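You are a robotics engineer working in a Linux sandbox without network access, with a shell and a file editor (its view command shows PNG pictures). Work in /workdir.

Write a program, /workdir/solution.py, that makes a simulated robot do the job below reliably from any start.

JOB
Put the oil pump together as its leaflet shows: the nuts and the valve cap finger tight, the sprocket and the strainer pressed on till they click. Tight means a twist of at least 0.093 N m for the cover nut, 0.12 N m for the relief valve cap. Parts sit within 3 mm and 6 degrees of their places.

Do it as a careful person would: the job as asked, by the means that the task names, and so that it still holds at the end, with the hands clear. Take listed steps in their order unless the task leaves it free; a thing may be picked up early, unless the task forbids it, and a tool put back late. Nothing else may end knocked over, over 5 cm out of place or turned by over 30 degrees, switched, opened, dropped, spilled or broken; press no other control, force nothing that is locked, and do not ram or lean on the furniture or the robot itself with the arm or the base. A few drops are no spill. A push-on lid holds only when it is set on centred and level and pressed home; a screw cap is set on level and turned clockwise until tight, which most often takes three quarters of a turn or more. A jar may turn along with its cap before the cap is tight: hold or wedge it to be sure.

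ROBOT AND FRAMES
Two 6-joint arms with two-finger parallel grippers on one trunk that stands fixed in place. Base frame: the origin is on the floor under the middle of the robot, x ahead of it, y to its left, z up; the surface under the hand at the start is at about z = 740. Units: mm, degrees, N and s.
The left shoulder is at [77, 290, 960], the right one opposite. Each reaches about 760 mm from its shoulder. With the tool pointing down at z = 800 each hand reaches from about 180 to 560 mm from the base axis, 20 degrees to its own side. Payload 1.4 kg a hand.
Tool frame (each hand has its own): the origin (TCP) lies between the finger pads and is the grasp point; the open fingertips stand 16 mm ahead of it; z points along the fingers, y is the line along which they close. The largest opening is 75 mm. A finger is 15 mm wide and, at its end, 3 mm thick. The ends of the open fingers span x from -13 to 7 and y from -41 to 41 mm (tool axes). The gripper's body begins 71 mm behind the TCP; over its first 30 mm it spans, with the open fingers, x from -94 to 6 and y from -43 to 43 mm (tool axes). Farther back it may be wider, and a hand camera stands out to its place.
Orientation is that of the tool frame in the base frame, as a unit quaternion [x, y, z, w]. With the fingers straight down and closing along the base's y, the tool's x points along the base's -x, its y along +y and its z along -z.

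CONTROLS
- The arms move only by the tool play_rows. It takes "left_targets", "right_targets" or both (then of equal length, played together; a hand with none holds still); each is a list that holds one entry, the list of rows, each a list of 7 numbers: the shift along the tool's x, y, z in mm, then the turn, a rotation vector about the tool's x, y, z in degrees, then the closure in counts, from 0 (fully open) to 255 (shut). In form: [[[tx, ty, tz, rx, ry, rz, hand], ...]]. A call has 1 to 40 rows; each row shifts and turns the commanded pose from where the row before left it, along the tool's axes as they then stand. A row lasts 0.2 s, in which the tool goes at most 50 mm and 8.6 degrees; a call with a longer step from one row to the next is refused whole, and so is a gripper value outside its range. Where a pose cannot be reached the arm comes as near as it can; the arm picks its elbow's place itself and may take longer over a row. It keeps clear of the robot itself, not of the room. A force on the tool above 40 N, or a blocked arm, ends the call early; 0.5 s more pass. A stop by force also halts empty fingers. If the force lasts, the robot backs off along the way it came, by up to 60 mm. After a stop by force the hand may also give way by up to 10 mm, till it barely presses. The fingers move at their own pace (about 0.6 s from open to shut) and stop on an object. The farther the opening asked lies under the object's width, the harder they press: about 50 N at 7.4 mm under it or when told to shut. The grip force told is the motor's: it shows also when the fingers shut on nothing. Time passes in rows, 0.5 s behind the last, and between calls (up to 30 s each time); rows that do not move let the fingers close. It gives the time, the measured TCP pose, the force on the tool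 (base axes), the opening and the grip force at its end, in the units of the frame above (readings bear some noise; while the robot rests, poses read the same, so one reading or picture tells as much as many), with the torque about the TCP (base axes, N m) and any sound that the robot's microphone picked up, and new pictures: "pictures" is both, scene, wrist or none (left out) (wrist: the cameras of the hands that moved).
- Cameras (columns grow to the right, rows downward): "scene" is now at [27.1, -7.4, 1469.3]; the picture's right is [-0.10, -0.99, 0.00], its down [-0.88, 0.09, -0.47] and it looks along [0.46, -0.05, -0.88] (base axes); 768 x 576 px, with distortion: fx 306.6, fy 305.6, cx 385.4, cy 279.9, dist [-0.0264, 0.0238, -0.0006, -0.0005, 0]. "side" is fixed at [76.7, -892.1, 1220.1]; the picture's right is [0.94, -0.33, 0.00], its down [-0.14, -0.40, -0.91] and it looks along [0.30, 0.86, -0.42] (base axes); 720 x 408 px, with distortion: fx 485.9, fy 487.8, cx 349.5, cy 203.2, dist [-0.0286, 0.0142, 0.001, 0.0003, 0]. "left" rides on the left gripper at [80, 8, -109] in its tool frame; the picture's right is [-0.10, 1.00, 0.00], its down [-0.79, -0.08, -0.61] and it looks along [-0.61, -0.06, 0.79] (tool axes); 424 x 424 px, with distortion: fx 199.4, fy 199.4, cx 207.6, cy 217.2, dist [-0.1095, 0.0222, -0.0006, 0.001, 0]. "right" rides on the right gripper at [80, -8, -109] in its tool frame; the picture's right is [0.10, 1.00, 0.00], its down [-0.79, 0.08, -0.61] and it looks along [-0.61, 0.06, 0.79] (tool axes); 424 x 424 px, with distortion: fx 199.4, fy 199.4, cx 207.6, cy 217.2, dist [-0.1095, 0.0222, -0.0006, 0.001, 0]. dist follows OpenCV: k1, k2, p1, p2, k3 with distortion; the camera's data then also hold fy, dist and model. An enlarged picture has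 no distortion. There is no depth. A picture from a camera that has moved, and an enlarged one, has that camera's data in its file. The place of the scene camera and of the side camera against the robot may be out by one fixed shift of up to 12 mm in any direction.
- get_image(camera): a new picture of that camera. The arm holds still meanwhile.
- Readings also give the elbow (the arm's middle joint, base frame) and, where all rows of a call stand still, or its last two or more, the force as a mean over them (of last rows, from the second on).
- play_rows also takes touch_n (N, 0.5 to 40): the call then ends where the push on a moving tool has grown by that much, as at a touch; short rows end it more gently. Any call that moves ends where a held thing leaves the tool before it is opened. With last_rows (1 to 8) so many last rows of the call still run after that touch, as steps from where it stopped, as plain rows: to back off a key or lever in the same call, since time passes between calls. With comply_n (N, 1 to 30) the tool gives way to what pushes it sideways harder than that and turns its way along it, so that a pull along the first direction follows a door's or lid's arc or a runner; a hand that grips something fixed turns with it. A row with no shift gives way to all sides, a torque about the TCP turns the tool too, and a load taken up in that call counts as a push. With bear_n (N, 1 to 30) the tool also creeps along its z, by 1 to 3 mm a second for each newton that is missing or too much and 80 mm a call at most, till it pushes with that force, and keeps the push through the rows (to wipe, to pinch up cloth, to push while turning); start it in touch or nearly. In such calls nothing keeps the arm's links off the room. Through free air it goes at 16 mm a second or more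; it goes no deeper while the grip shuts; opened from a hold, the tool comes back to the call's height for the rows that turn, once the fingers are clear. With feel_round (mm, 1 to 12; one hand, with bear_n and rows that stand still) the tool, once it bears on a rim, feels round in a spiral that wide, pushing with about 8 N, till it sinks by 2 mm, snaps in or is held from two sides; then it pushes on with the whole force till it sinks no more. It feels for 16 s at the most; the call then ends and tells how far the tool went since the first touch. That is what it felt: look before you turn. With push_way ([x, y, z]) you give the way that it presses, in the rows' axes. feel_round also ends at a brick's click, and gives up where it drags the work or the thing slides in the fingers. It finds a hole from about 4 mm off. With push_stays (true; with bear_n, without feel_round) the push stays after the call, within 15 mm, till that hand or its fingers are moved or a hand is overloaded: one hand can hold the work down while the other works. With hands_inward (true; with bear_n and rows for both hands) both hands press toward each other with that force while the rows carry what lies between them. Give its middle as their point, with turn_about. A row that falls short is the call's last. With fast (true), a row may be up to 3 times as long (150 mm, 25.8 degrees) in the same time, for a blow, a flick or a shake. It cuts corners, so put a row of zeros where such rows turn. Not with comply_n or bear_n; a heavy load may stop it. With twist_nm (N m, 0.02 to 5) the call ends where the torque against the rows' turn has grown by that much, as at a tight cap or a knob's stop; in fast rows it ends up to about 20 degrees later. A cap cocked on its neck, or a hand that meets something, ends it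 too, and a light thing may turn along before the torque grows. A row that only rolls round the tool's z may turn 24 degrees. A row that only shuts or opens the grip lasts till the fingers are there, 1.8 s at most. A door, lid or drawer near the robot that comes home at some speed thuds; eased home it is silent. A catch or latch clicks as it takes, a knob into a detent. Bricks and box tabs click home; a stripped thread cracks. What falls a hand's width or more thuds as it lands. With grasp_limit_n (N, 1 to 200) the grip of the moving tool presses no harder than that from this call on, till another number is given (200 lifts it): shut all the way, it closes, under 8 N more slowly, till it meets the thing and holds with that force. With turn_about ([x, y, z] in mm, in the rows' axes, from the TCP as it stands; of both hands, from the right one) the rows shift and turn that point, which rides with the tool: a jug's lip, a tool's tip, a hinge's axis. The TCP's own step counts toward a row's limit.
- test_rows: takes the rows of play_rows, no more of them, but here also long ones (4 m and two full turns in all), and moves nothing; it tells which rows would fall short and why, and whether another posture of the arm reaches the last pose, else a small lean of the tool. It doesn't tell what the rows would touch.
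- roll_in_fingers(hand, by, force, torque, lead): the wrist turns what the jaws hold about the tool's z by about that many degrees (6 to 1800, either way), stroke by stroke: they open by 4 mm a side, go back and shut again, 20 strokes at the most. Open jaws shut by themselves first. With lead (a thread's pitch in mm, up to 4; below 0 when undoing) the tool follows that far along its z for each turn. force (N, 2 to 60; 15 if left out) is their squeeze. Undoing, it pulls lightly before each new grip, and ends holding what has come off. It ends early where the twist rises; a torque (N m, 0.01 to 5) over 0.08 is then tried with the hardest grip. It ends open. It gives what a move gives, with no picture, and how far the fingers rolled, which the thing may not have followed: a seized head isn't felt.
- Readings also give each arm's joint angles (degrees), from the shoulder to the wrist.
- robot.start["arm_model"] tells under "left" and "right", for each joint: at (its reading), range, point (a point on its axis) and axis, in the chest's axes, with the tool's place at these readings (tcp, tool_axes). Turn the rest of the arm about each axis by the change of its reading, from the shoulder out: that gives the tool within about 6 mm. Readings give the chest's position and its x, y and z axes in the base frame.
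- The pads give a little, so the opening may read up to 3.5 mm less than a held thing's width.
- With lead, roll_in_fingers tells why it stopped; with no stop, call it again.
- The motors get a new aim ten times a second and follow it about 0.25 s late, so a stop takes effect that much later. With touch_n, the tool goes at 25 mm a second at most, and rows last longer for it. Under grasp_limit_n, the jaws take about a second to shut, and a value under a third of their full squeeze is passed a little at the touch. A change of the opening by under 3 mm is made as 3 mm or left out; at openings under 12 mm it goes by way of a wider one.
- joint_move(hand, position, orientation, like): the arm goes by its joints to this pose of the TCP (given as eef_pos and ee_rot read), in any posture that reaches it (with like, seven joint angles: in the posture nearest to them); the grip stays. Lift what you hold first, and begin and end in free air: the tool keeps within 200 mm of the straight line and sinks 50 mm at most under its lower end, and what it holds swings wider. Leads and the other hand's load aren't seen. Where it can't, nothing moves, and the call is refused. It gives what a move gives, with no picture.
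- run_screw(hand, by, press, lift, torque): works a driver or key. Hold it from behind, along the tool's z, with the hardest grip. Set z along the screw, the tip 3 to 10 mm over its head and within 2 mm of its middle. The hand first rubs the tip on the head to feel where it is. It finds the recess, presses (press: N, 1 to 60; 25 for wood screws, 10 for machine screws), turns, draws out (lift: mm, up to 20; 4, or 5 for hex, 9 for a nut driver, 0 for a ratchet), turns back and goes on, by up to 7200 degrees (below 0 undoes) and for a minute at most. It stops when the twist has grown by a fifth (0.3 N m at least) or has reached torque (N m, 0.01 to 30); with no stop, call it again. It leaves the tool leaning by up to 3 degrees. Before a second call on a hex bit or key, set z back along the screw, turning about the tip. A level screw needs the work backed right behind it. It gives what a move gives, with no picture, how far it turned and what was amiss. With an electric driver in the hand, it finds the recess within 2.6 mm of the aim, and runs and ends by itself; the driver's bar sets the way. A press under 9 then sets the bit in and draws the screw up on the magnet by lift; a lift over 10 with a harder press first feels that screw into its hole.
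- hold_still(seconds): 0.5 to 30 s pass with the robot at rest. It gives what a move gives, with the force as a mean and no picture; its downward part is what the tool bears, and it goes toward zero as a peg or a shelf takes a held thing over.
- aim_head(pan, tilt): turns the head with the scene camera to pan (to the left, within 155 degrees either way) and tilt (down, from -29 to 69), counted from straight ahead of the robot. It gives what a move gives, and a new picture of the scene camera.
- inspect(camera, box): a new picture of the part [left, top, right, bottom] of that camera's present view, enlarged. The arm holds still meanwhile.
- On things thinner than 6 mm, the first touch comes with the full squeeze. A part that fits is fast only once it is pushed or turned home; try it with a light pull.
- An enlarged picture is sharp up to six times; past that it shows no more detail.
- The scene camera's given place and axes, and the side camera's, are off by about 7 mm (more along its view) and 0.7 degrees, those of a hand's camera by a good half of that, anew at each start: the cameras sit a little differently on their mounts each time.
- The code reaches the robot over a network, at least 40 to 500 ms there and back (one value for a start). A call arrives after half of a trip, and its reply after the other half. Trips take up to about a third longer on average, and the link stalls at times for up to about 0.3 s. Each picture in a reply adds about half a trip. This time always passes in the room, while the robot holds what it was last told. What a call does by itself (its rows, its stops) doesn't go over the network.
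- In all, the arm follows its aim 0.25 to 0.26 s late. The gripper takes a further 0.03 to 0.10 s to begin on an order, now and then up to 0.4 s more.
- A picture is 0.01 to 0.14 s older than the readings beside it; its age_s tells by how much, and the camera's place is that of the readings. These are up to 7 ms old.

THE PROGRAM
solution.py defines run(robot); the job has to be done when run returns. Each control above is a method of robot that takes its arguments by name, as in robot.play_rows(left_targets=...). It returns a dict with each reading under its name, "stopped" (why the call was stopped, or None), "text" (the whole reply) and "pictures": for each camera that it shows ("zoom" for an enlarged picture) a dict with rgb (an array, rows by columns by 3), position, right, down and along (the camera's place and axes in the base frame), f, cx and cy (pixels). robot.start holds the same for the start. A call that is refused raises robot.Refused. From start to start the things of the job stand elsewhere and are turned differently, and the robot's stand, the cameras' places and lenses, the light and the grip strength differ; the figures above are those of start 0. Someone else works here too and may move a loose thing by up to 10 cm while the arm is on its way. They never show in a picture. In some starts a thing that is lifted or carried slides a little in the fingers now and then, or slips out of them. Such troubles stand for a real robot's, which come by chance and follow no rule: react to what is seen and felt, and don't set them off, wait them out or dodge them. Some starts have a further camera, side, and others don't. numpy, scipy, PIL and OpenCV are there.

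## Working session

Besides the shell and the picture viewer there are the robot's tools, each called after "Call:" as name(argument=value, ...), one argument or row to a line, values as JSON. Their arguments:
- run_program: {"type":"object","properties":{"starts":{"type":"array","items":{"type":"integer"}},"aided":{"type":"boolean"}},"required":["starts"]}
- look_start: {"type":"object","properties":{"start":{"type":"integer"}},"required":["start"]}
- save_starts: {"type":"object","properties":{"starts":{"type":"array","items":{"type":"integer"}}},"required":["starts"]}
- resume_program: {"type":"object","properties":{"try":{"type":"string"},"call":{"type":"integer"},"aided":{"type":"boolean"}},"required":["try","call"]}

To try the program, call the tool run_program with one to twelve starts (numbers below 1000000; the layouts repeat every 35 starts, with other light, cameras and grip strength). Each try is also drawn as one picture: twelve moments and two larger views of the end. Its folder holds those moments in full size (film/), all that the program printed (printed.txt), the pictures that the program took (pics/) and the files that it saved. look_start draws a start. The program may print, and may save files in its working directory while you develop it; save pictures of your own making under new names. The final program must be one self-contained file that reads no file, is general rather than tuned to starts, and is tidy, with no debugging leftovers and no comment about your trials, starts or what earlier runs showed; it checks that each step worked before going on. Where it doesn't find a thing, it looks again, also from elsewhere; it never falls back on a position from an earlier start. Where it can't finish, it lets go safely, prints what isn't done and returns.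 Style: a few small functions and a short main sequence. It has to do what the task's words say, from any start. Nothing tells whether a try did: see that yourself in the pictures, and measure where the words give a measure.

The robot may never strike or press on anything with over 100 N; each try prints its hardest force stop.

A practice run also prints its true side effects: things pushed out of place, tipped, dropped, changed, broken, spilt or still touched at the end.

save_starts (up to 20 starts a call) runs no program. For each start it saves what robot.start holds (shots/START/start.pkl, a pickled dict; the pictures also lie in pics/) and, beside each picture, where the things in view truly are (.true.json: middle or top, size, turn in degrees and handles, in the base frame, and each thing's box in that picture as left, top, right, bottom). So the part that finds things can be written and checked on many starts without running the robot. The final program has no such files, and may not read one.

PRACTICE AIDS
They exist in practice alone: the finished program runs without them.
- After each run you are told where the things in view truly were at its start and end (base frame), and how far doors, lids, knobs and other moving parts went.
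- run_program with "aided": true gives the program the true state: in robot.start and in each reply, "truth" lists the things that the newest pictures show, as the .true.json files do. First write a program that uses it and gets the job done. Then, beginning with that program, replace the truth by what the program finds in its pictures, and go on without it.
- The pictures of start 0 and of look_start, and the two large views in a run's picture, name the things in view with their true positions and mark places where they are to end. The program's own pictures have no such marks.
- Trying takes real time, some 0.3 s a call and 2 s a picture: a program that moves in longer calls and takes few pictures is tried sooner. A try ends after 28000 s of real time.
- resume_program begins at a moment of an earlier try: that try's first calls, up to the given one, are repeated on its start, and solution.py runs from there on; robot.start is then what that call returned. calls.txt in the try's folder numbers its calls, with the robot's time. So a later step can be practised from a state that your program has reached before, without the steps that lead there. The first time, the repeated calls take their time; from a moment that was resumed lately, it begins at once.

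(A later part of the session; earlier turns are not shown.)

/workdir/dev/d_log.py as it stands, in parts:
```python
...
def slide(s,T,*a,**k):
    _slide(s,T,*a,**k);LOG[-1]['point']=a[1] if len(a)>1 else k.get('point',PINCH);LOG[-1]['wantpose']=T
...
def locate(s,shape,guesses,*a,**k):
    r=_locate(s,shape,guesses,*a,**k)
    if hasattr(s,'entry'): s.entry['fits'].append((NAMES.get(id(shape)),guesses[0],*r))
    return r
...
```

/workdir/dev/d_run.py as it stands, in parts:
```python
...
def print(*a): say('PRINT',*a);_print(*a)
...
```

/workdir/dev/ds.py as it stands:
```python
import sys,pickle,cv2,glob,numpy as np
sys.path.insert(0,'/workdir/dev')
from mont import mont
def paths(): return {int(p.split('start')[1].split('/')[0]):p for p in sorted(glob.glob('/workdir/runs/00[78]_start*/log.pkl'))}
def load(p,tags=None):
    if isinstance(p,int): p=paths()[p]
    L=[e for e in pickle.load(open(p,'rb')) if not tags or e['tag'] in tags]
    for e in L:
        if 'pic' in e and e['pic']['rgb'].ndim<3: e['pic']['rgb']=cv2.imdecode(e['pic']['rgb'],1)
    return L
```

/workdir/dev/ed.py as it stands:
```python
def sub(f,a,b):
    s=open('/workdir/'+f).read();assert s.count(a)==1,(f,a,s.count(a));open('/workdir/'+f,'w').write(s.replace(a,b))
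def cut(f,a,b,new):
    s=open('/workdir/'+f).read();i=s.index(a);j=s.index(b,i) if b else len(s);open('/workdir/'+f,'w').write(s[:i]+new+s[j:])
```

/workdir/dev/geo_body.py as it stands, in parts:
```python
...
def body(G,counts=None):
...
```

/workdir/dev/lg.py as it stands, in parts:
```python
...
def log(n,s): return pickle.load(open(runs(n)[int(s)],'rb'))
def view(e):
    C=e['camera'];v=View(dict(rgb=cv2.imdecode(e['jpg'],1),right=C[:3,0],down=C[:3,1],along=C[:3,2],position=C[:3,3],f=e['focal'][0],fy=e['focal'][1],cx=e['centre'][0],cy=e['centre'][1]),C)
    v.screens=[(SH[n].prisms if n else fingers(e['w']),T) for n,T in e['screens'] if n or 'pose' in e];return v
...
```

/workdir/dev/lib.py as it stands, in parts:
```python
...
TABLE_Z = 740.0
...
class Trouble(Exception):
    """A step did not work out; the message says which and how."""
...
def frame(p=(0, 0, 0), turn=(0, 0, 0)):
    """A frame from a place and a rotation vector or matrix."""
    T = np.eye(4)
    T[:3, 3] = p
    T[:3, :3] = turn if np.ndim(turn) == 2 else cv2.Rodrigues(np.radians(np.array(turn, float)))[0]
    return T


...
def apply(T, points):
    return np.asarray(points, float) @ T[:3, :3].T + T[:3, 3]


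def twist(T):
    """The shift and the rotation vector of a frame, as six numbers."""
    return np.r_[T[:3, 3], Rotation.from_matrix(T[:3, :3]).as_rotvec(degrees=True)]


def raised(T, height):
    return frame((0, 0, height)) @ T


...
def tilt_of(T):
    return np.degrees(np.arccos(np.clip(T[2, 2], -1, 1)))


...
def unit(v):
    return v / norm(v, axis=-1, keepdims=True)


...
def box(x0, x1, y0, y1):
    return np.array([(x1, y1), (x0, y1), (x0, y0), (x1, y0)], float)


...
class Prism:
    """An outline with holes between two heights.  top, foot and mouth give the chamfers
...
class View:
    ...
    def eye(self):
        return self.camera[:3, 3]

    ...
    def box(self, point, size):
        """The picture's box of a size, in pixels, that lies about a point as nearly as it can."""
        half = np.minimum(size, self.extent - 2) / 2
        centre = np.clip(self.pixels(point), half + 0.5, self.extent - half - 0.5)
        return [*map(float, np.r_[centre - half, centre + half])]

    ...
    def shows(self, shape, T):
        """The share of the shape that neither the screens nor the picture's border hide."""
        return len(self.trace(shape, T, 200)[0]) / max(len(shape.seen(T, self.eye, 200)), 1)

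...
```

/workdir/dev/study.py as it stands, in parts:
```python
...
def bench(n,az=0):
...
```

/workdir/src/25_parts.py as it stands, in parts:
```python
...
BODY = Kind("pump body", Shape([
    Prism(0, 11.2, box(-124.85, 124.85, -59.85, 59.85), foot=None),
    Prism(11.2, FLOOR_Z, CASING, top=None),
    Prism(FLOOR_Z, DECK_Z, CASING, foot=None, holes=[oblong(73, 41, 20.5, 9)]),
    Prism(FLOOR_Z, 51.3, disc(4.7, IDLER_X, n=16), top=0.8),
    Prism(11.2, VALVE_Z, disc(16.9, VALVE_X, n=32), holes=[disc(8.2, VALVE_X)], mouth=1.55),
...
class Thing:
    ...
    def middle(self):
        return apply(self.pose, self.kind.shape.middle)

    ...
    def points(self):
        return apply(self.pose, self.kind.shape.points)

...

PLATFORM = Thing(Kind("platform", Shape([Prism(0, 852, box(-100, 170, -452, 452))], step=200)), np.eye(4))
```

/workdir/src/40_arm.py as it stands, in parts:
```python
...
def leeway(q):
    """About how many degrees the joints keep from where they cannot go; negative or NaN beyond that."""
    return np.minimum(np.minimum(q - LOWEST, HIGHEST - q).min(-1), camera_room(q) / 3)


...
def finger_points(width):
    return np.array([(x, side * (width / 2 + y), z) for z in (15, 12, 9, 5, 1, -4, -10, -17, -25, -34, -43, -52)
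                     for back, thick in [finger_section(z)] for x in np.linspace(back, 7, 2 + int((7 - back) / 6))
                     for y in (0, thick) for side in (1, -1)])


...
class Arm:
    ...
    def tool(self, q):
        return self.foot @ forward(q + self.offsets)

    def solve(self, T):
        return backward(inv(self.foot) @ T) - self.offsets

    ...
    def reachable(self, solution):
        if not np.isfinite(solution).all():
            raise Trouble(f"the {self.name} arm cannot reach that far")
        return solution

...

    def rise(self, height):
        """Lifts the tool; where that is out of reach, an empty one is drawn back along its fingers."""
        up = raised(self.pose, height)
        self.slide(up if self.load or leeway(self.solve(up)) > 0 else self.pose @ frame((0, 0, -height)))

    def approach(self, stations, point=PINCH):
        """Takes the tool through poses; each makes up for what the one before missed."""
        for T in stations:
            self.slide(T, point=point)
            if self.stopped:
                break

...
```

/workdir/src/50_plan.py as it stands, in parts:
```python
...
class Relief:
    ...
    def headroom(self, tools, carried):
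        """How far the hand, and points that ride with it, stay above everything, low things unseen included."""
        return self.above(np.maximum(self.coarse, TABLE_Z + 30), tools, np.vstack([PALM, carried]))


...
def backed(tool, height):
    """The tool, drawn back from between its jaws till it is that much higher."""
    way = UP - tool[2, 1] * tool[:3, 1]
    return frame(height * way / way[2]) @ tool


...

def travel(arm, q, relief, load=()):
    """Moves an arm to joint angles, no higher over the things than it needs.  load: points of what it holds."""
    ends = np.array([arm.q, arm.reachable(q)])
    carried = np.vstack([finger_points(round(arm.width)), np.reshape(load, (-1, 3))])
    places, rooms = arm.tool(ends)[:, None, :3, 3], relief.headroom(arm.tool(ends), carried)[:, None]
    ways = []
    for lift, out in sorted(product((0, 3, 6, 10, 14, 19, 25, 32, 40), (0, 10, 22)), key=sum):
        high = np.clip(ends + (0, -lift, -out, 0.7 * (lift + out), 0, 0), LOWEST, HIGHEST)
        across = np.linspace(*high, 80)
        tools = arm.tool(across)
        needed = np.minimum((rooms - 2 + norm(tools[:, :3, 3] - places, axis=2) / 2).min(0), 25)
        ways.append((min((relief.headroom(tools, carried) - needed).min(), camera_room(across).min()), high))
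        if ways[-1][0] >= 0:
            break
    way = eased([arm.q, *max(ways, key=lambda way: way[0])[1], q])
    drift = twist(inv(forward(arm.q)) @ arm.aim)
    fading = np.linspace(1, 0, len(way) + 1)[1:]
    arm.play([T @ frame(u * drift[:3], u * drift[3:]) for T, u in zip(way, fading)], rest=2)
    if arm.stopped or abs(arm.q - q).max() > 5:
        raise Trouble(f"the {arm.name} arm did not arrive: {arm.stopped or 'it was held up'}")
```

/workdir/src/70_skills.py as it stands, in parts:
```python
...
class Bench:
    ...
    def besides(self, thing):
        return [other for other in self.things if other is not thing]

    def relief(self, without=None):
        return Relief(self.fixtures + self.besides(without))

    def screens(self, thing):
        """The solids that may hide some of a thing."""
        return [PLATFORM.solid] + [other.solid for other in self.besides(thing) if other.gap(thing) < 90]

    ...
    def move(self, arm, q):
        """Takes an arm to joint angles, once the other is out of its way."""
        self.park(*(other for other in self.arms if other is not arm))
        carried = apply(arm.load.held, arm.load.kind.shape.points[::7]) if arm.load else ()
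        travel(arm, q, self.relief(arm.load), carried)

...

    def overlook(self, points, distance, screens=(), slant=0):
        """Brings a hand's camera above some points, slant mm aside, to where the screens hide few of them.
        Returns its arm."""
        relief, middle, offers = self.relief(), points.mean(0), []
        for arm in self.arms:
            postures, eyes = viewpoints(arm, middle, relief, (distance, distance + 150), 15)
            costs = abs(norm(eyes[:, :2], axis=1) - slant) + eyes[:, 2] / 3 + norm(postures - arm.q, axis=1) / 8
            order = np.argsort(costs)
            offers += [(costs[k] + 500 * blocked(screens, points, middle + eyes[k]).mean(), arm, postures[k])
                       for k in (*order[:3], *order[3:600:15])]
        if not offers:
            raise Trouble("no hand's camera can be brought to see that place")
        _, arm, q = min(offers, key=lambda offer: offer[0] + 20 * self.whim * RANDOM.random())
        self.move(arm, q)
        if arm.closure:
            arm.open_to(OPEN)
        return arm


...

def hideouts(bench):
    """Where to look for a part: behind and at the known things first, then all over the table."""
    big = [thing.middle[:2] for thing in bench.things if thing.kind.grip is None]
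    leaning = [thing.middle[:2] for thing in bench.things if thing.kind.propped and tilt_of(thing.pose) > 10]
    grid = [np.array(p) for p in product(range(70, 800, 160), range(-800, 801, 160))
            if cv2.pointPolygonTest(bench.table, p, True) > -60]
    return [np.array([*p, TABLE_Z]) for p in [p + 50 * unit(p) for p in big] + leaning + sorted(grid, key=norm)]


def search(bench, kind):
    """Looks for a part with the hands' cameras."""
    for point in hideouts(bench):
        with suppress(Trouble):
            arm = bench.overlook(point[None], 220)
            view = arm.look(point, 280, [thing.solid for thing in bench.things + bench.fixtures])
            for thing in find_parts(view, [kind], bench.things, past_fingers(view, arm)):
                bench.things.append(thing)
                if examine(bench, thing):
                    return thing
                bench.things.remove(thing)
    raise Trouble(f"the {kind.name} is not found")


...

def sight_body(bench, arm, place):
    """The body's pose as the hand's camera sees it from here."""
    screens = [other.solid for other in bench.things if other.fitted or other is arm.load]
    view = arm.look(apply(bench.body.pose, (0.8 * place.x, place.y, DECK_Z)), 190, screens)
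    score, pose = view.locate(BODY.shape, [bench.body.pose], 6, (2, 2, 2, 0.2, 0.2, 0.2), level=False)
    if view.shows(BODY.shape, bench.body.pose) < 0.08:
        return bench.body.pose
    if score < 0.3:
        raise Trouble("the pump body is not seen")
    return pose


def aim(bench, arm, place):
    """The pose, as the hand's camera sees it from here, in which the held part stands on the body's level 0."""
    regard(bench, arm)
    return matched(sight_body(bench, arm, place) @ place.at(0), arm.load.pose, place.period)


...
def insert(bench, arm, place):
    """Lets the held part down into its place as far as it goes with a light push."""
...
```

View /workdir/dev/v.png

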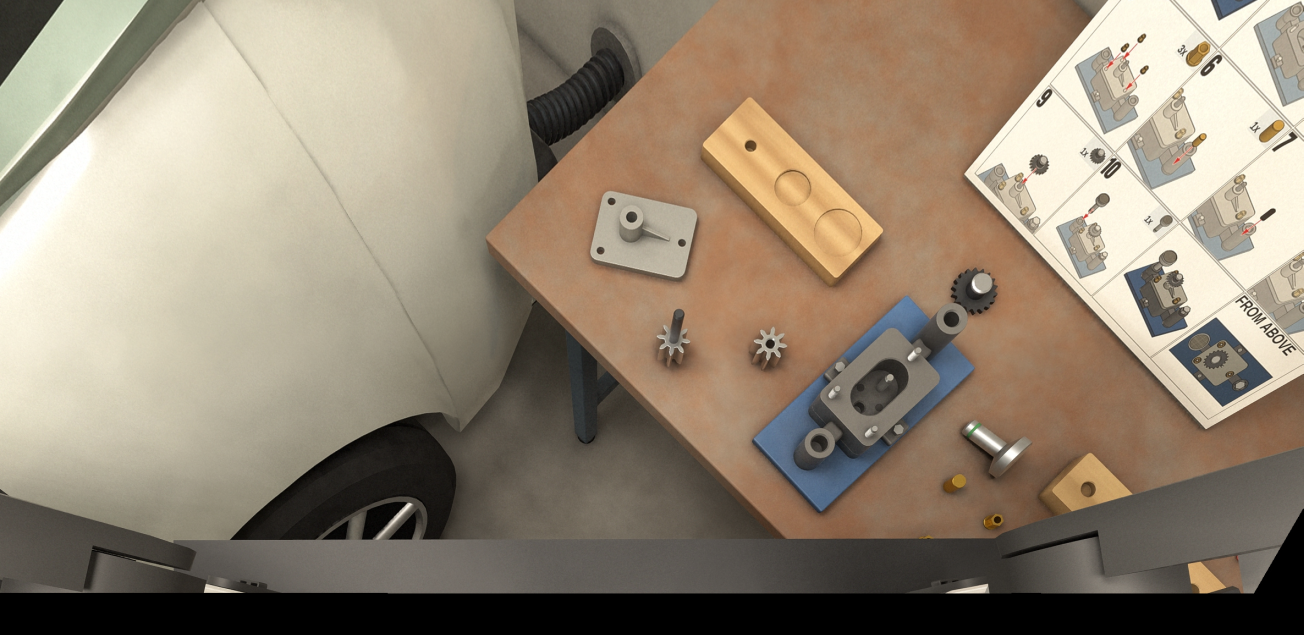

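View /workdir/runs/021_start61/film.png

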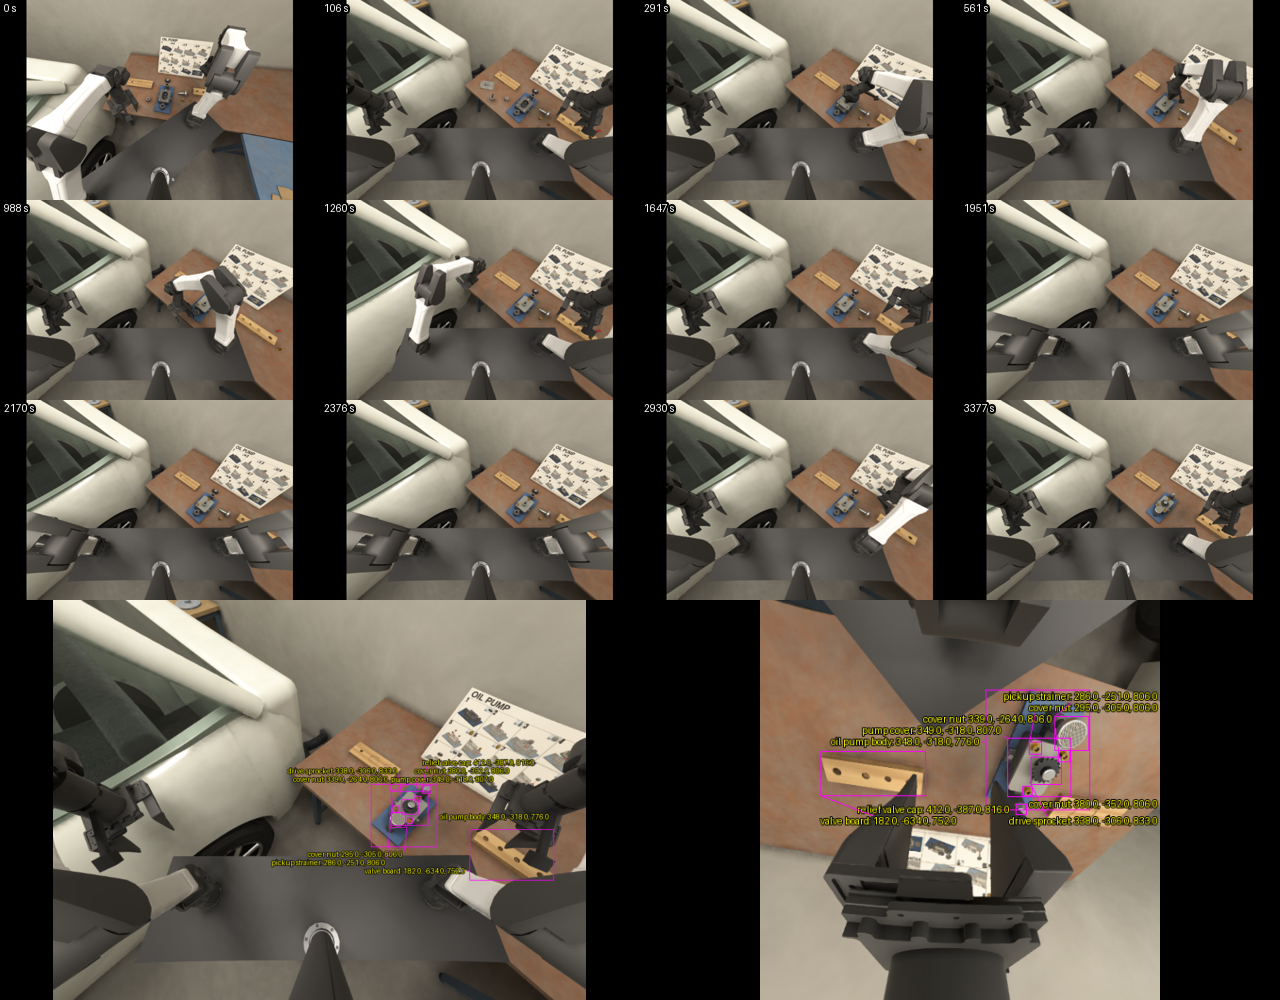

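```bash
cd /workdir/dev; export OPENBLAS_NUM_THREADS=1; cp -r ../src /tmp/src_before_e7; cat > /tmp/e7.py <<'E'
import sys; sys.path.insert(0,'/workdir/dev')
from ed import *
cut('src/40_arm.py','    def rise(self, height):','    def approach(','''    def rise(self, height):
        """Lifts the tool by a height, or by as much of it as the arm reaches."""
        tools = np.array([raised(self.pose, h) for h in np.linspace(height, height / 5, 5)])
        for T in tools[leeway(self.solve(tools)) > -1][:1]:
            self.slide(T)
            if self.pose[2, 3] < T[2, 3] - 8:
                self.slide(T)

''')
sub('src/50_plan.py','''    places, rooms = arm.tool(ends)[:, None, :3, 3], relief.headroom(arm.tool(ends), carried)[:, None]
''','''    places, rooms = arm.tool(ends)[:, None, :3, 3], relief.headroom(arm.tool(ends), carried).clip(4)[:, None]
''')
sub('src/50_plan.py','''def travel(arm, q, relief, load=()):
    """Moves an arm to joint angles, no higher over the things than it needs.  load: points of what it holds."""
    ends = np.array([arm.q, arm.reachable(q)])
    carried = np.vstack([finger_points(round(arm.width)), np.reshape(load, (-1, 3))])
''','''def riders(arm):
    """Points of the fingers and of what they hold, in the tool frame."""
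    held = apply(arm.load.held, arm.load.kind.shape.points[::7]) if arm.load else np.zeros((0, 3))
    return np.vstack([finger_points(round(arm.width)), held])


def travel(arm, q, relief):
    """Moves an arm to joint angles, no higher over the things than it needs."""
    ends, carried = np.array([arm.q, arm.reachable(q)]), riders(arm)
''')
cut('src/70_skills.py','        carried = apply(arm.load.held','    def overlook(','''        travel(arm, q, self.relief(arm.load))

    def hover(self, arm, tool, height):
        """Brings the tool over a pose, as near to that height above it as the arm reaches.
        Beside a taller thing it comes straight down from above that."""
        heights = np.r_[height:height + 80:5, height:height / 4:-3]
        tools = np.array([backed(tool, h) for h in heights])
        fit, room = leeway(arm.solve(tools)) > 0, self.relief(arm.load).headroom(tools, riders(arm))
        if not fit.any():
            raise Trouble(f"the {arm.name} arm cannot reach that far")
        top = heights[fit][room[fit].clip(None, 0).argmax()]
        self.move(arm, arm.solve(backed(tool, top)))
        if top > height + 5:
            arm.approach([backed(tool, h) for h in np.linspace(top - 5, height, 2 + int((top - height) / 25))])

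''')
sub('src/70_skills.py','return [PLATFORM.solid] + [other.solid for other in self.besides(thing)','return [EAVES] + [other.solid for other in self.besides(thing)')
sub('src/25_parts.py','''step=200)), np.eye(4))
''','''step=200)), np.eye(4))
EAVES = [Prism(835, 860, box(-100, 192, -474, 474))], np.eye(4)  # how far the platform may get into a view
''')
cut('src/70_skills.py','def hideouts(','def search(','''def hideouts(bench):
    """Where to look for a part: behind and at the known things first, then all over the table,
    whose near side may have been hidden by the robot."""
    big = [thing.middle[:2] for thing in bench.things if thing.kind.grip is None]
    leaning = [thing.middle[:2] for thing in bench.things if thing.kind.propped and tilt_of(thing.pose) > 10]
    grid = [np.array((x, y)) for x, y in product(range(70, 800, 160), range(-800, 801, 160))
            if max(cv2.pointPolygonTest(bench.table, (x + 240 * hidden, y), True) for hidden in (0, abs(y) > 450)) > -60]
    return [np.array([*p, TABLE_Z]) for p in [p + 50 * unit(p) for p in big] + leaning + sorted(grid, key=norm)]


''')
cut('src/70_skills.py','    score, pose = view.locate(BODY.shape, [bench.body.pose], 6,','def aim(','''    if view.shows(BODY.shape, bench.body.pose) < 0.08:
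        return bench.body.pose
    for slack in 2, 5:
        score, pose = view.locate(BODY.shape, [bench.body.pose], 3 * slack, np.repeat((slack, slack / 10), 3), level=False)
        if score > 0.3:
            return pose
    raise Trouble("the pump body is not seen")


''')
E
python3 /tmp/e7.py && python3 build.py d_log.py d_run.py && python3 - <<'E'
from lg import *
L=log(21,64)
for i,e in enumerate(L):
    if e['tag']=='look' and e['by'][-1]=='sight_body' and e['fits'][0][2]<0.4:
        v=view(e);G=e['fits'][0][1]
        for slack in 2,5:
            s,T=v.locate(BODY.shape,[G],3*slack,np.repeat((slack,slack/10),3),level=False);print(i,slack,round(s,2),twist(inv(G)@T))
E
cat mock.py | head -70
```

```text
357 2 0.3 [-3.1  5.7  1.9  1.1  0.4  1.1]
357 5 0.36 [-2.5  5.6  1.4  1.4  0.1  0.4]
"""crash test: perfect kinematic robot, vision answers with its guess"""
import sys,pickle,glob,json,os,numpy as np
sys.path.insert(0,'/workdir');sys.path.insert(0,'/workdir/dev');os.chdir('/tmp')
import solution as S
from scipy.spatial.transform import Rotation
class Refused(Exception): pass
class Robot:
    Refused=Refused
    def __init__(s,n):
        s.start=pickle.load(open(f'/workdir/shots/{n}/start.pkl','rb'));s.t=0;s.looks=0;s.c=0
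        s.start['truth']=[t for f in glob.glob(f'/workdir/shots/{n}/pics/*.true.json') for t in json.load(open(f))['things']]
        s.T={h:S.frame(s.start[h+'_eef_pos'],Rotation.from_quat(s.start[h+'_ee_rot']).as_matrix()) for h in('left','right')};s.w={h:75. for h in s.T}
    def reply(s):
        r=dict(stopped=None,time_s=s.t,text='',pictures=s.start['pictures'],truth=[])
        for h,T in s.T.items(): r.update({h+'_eef_pos':T[:3,3].copy(),h+'_ee_rot':Rotation.from_matrix(T[:3,:3]).as_quat(),h+'_grip_width':s.w[h],h+'_force':[0,0,0],h+'_wrist_torque':[0,0,0]})
        return r
    def play_rows(s,**k):
        for h in s.T:
            if h+'_targets' in k:
                rows=k[h+'_targets'][0];assert 1<=len(rows)<=40;json.dumps(k);s.t+=.2*len(rows)+.9
                for r in rows:
                    assert np.linalg.norm(r[:3])<=50 and np.linalg.norm(r[3:6])<=8.6*(3 if k.get('fast') else 1),r
                    s.T[h]=s.T[h]@S.frame(r[:3],r[3:6])
                s.w0=dict(s.w) if r[6]!=255 or s.c!=255 else s.w0;s.c=r[6]
                s.w[h]=75*(1-r[6]/255)
                if r[6]==255 and B: s.w[h]=min((t for t in B[0].things if t.kind.grip),key=lambda t:np.linalg.norm(S.apply(t.pose,(t.kind.grip[0],0,t.kind.grip[1]))-S.apply(s.T[h],S.PINCH))).kind.grip[2]-1 if s.w0[h]>60 else s.w0[h]-11
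        r=s.reply()
        if 'twist_nm' in k and np.random.rand()<.3: r['stopped']='twist'
        return r
    def joint_move(s,hand,position,orientation): s.t+=1;return s.reply()
    def aim_head(s,**k): return s.reply()
    def inspect(s,camera,box):
        p=s.start['pictures'][camera];H,W=p['rgb'].shape[:2];assert 0<=box[0]<box[2]<=W and 0<=box[1]<box[3]<=H,box;s.t+=.5;s.looks+=1
        return dict(pictures=dict(zoom=p))
B=[];_i=S.Bench.__init__
def init(s,*a): _i(s,*a);B[:]=[s]
S.Bench.__init__=init
import ds
N=[0]
S.overview=lambda robot:S.stitched([S.View(p) for p in pickle.load(open(f'/tmp/tiles{N[0]}.pkl','rb'))['tiles']])
_loc,_fit,_rec=S.View.locate,S.View.fit,S.recognise
def loc(s,shape,G,*a,**k):
    if not hasattr(s,'entry'): return _loc(s,shape,G,*a,**k)
    T=G[len(G)//2] if len(G) in(3,5,9) and np.allclose(G[0][:3,:3],G[-1][:3,:3]) and not np.allclose(G[0][:2,3],G[-1][:2,3]) else G[0]
    if k.get('rough'): T=G[4]
    s.entry['fits'].append(('x',T,.7,T));return .7,T
S.View.locate=loc
S.View.fit=lambda s,shape,T,*a,**k:(.7,T) if hasattr(s,'entry') else _fit(s,shape,T,*a,**k)
def rec(v,kind,px,*a):
    if not hasattr(v,'entry'): return _rec(v,kind,px,*a)
    return 1,min((t for t in B[0].things if t.kind is kind),key=lambda t:np.linalg.norm(v.pixels(t.middle)-px)).pose
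S.recognise=rec
_in=S.in_bore;S.in_bore=lambda *a:_in(*a) or True
_press=S.press;S.press=lambda *a:_press(*a) or True
if __name__=='__main__':
    for n in sys.argv[1:]:
        N[0]=int(n);S.LOG.clear();r=Robot(n);S.run(r);print('start',n,'time',round(r.t),'looks',r.looks)
        for e in S.LOG:
            if e['tag']=='say' and os.environ.get('V') and e['text'][0]!=' ': print('  ',e['text'])
```

```bash
cd /workdir/dev; export OPENBLAS_NUM_THREADS=1; ls /tmp/tiles*.pkl | head -20; (timeout 280 python3 mock.py 0 26 > /tmp/m1.txt 2>&1 &); timeout 280 python3 mock.py 2 12 2>&1 | tail -8; sleep 15; tail -8 /tmp/m1.txt
```

```text
/tmp/tiles.pkl
/tmp/tiles0.pkl
/tmp/tiles1.pkl
/tmp/tiles10.pkl
/tmp/tiles11.pkl
/tmp/tiles12.pkl
/tmp/tiles13.pkl
/tmp/tiles16.pkl
/tmp/tiles2.pkl
/tmp/tiles26.pkl
/tmp/tiles28.pkl
/tmp/tiles31.pkl
/tmp/tiles6.pkl
/tmp/tiles8.pkl
/tmp/tiles9.pkl
The oil pump is assembled.
MB 303 cpu 55 calls 691 looks 212
start 2 time 1622 looks 212
The oil pump is assembled.
MB 303 cpu 92 calls 541 looks 179
start 12 time 1473 looks 179
```

```bash
sleep 20; cat /tmp/m1.txt
```

```text
(no output)
```

```bash
sleep 30; cat /tmp/m1.txt; ps aux | grep mock | head
```

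```text
agent     2959  0.0  0.0   7696  3252 ?        S    23:02   0:00 timeout 280 python3 mock.py 0 26
agent     3002  0.0  0.0   4320  2656 ?        S    23:05   0:00 grep mock
```

```bash
sleep 60; cat /tmp/m1.txt; ps aux | grep mock | head -3
```

```text
agent     2959  0.0  0.0   7696  3252 ?        S    23:02   0:00 timeout 280 python3 mock.py 0 26
agent     3021  0.0  0.0   4320  2656 ?        S    23:06   0:00 grep mock
```

```bash
pkill -f mock.py; cd /workdir/dev; export OPENBLAS_NUM_THREADS=1; (timeout 100 python3 -u mock.py 26 > /tmp/m1.txt 2>&1 &); timeout 200 python3 -u mock.py 0 2>&1 | tail -8; sleep 45; cat /tmp/m1.txt
```

```text
The oil pump is assembled.
MB 315 cpu 59 calls 449 looks 159
start 0 time 1165 looks 159
Attempt 1 at the nut: the nut is not home.
Attempt 1 at the spring: the spring is not found.
Attempt 2 at the spring: the spring is not found.
Attempt 3 at the spring: the spring is not found.
```

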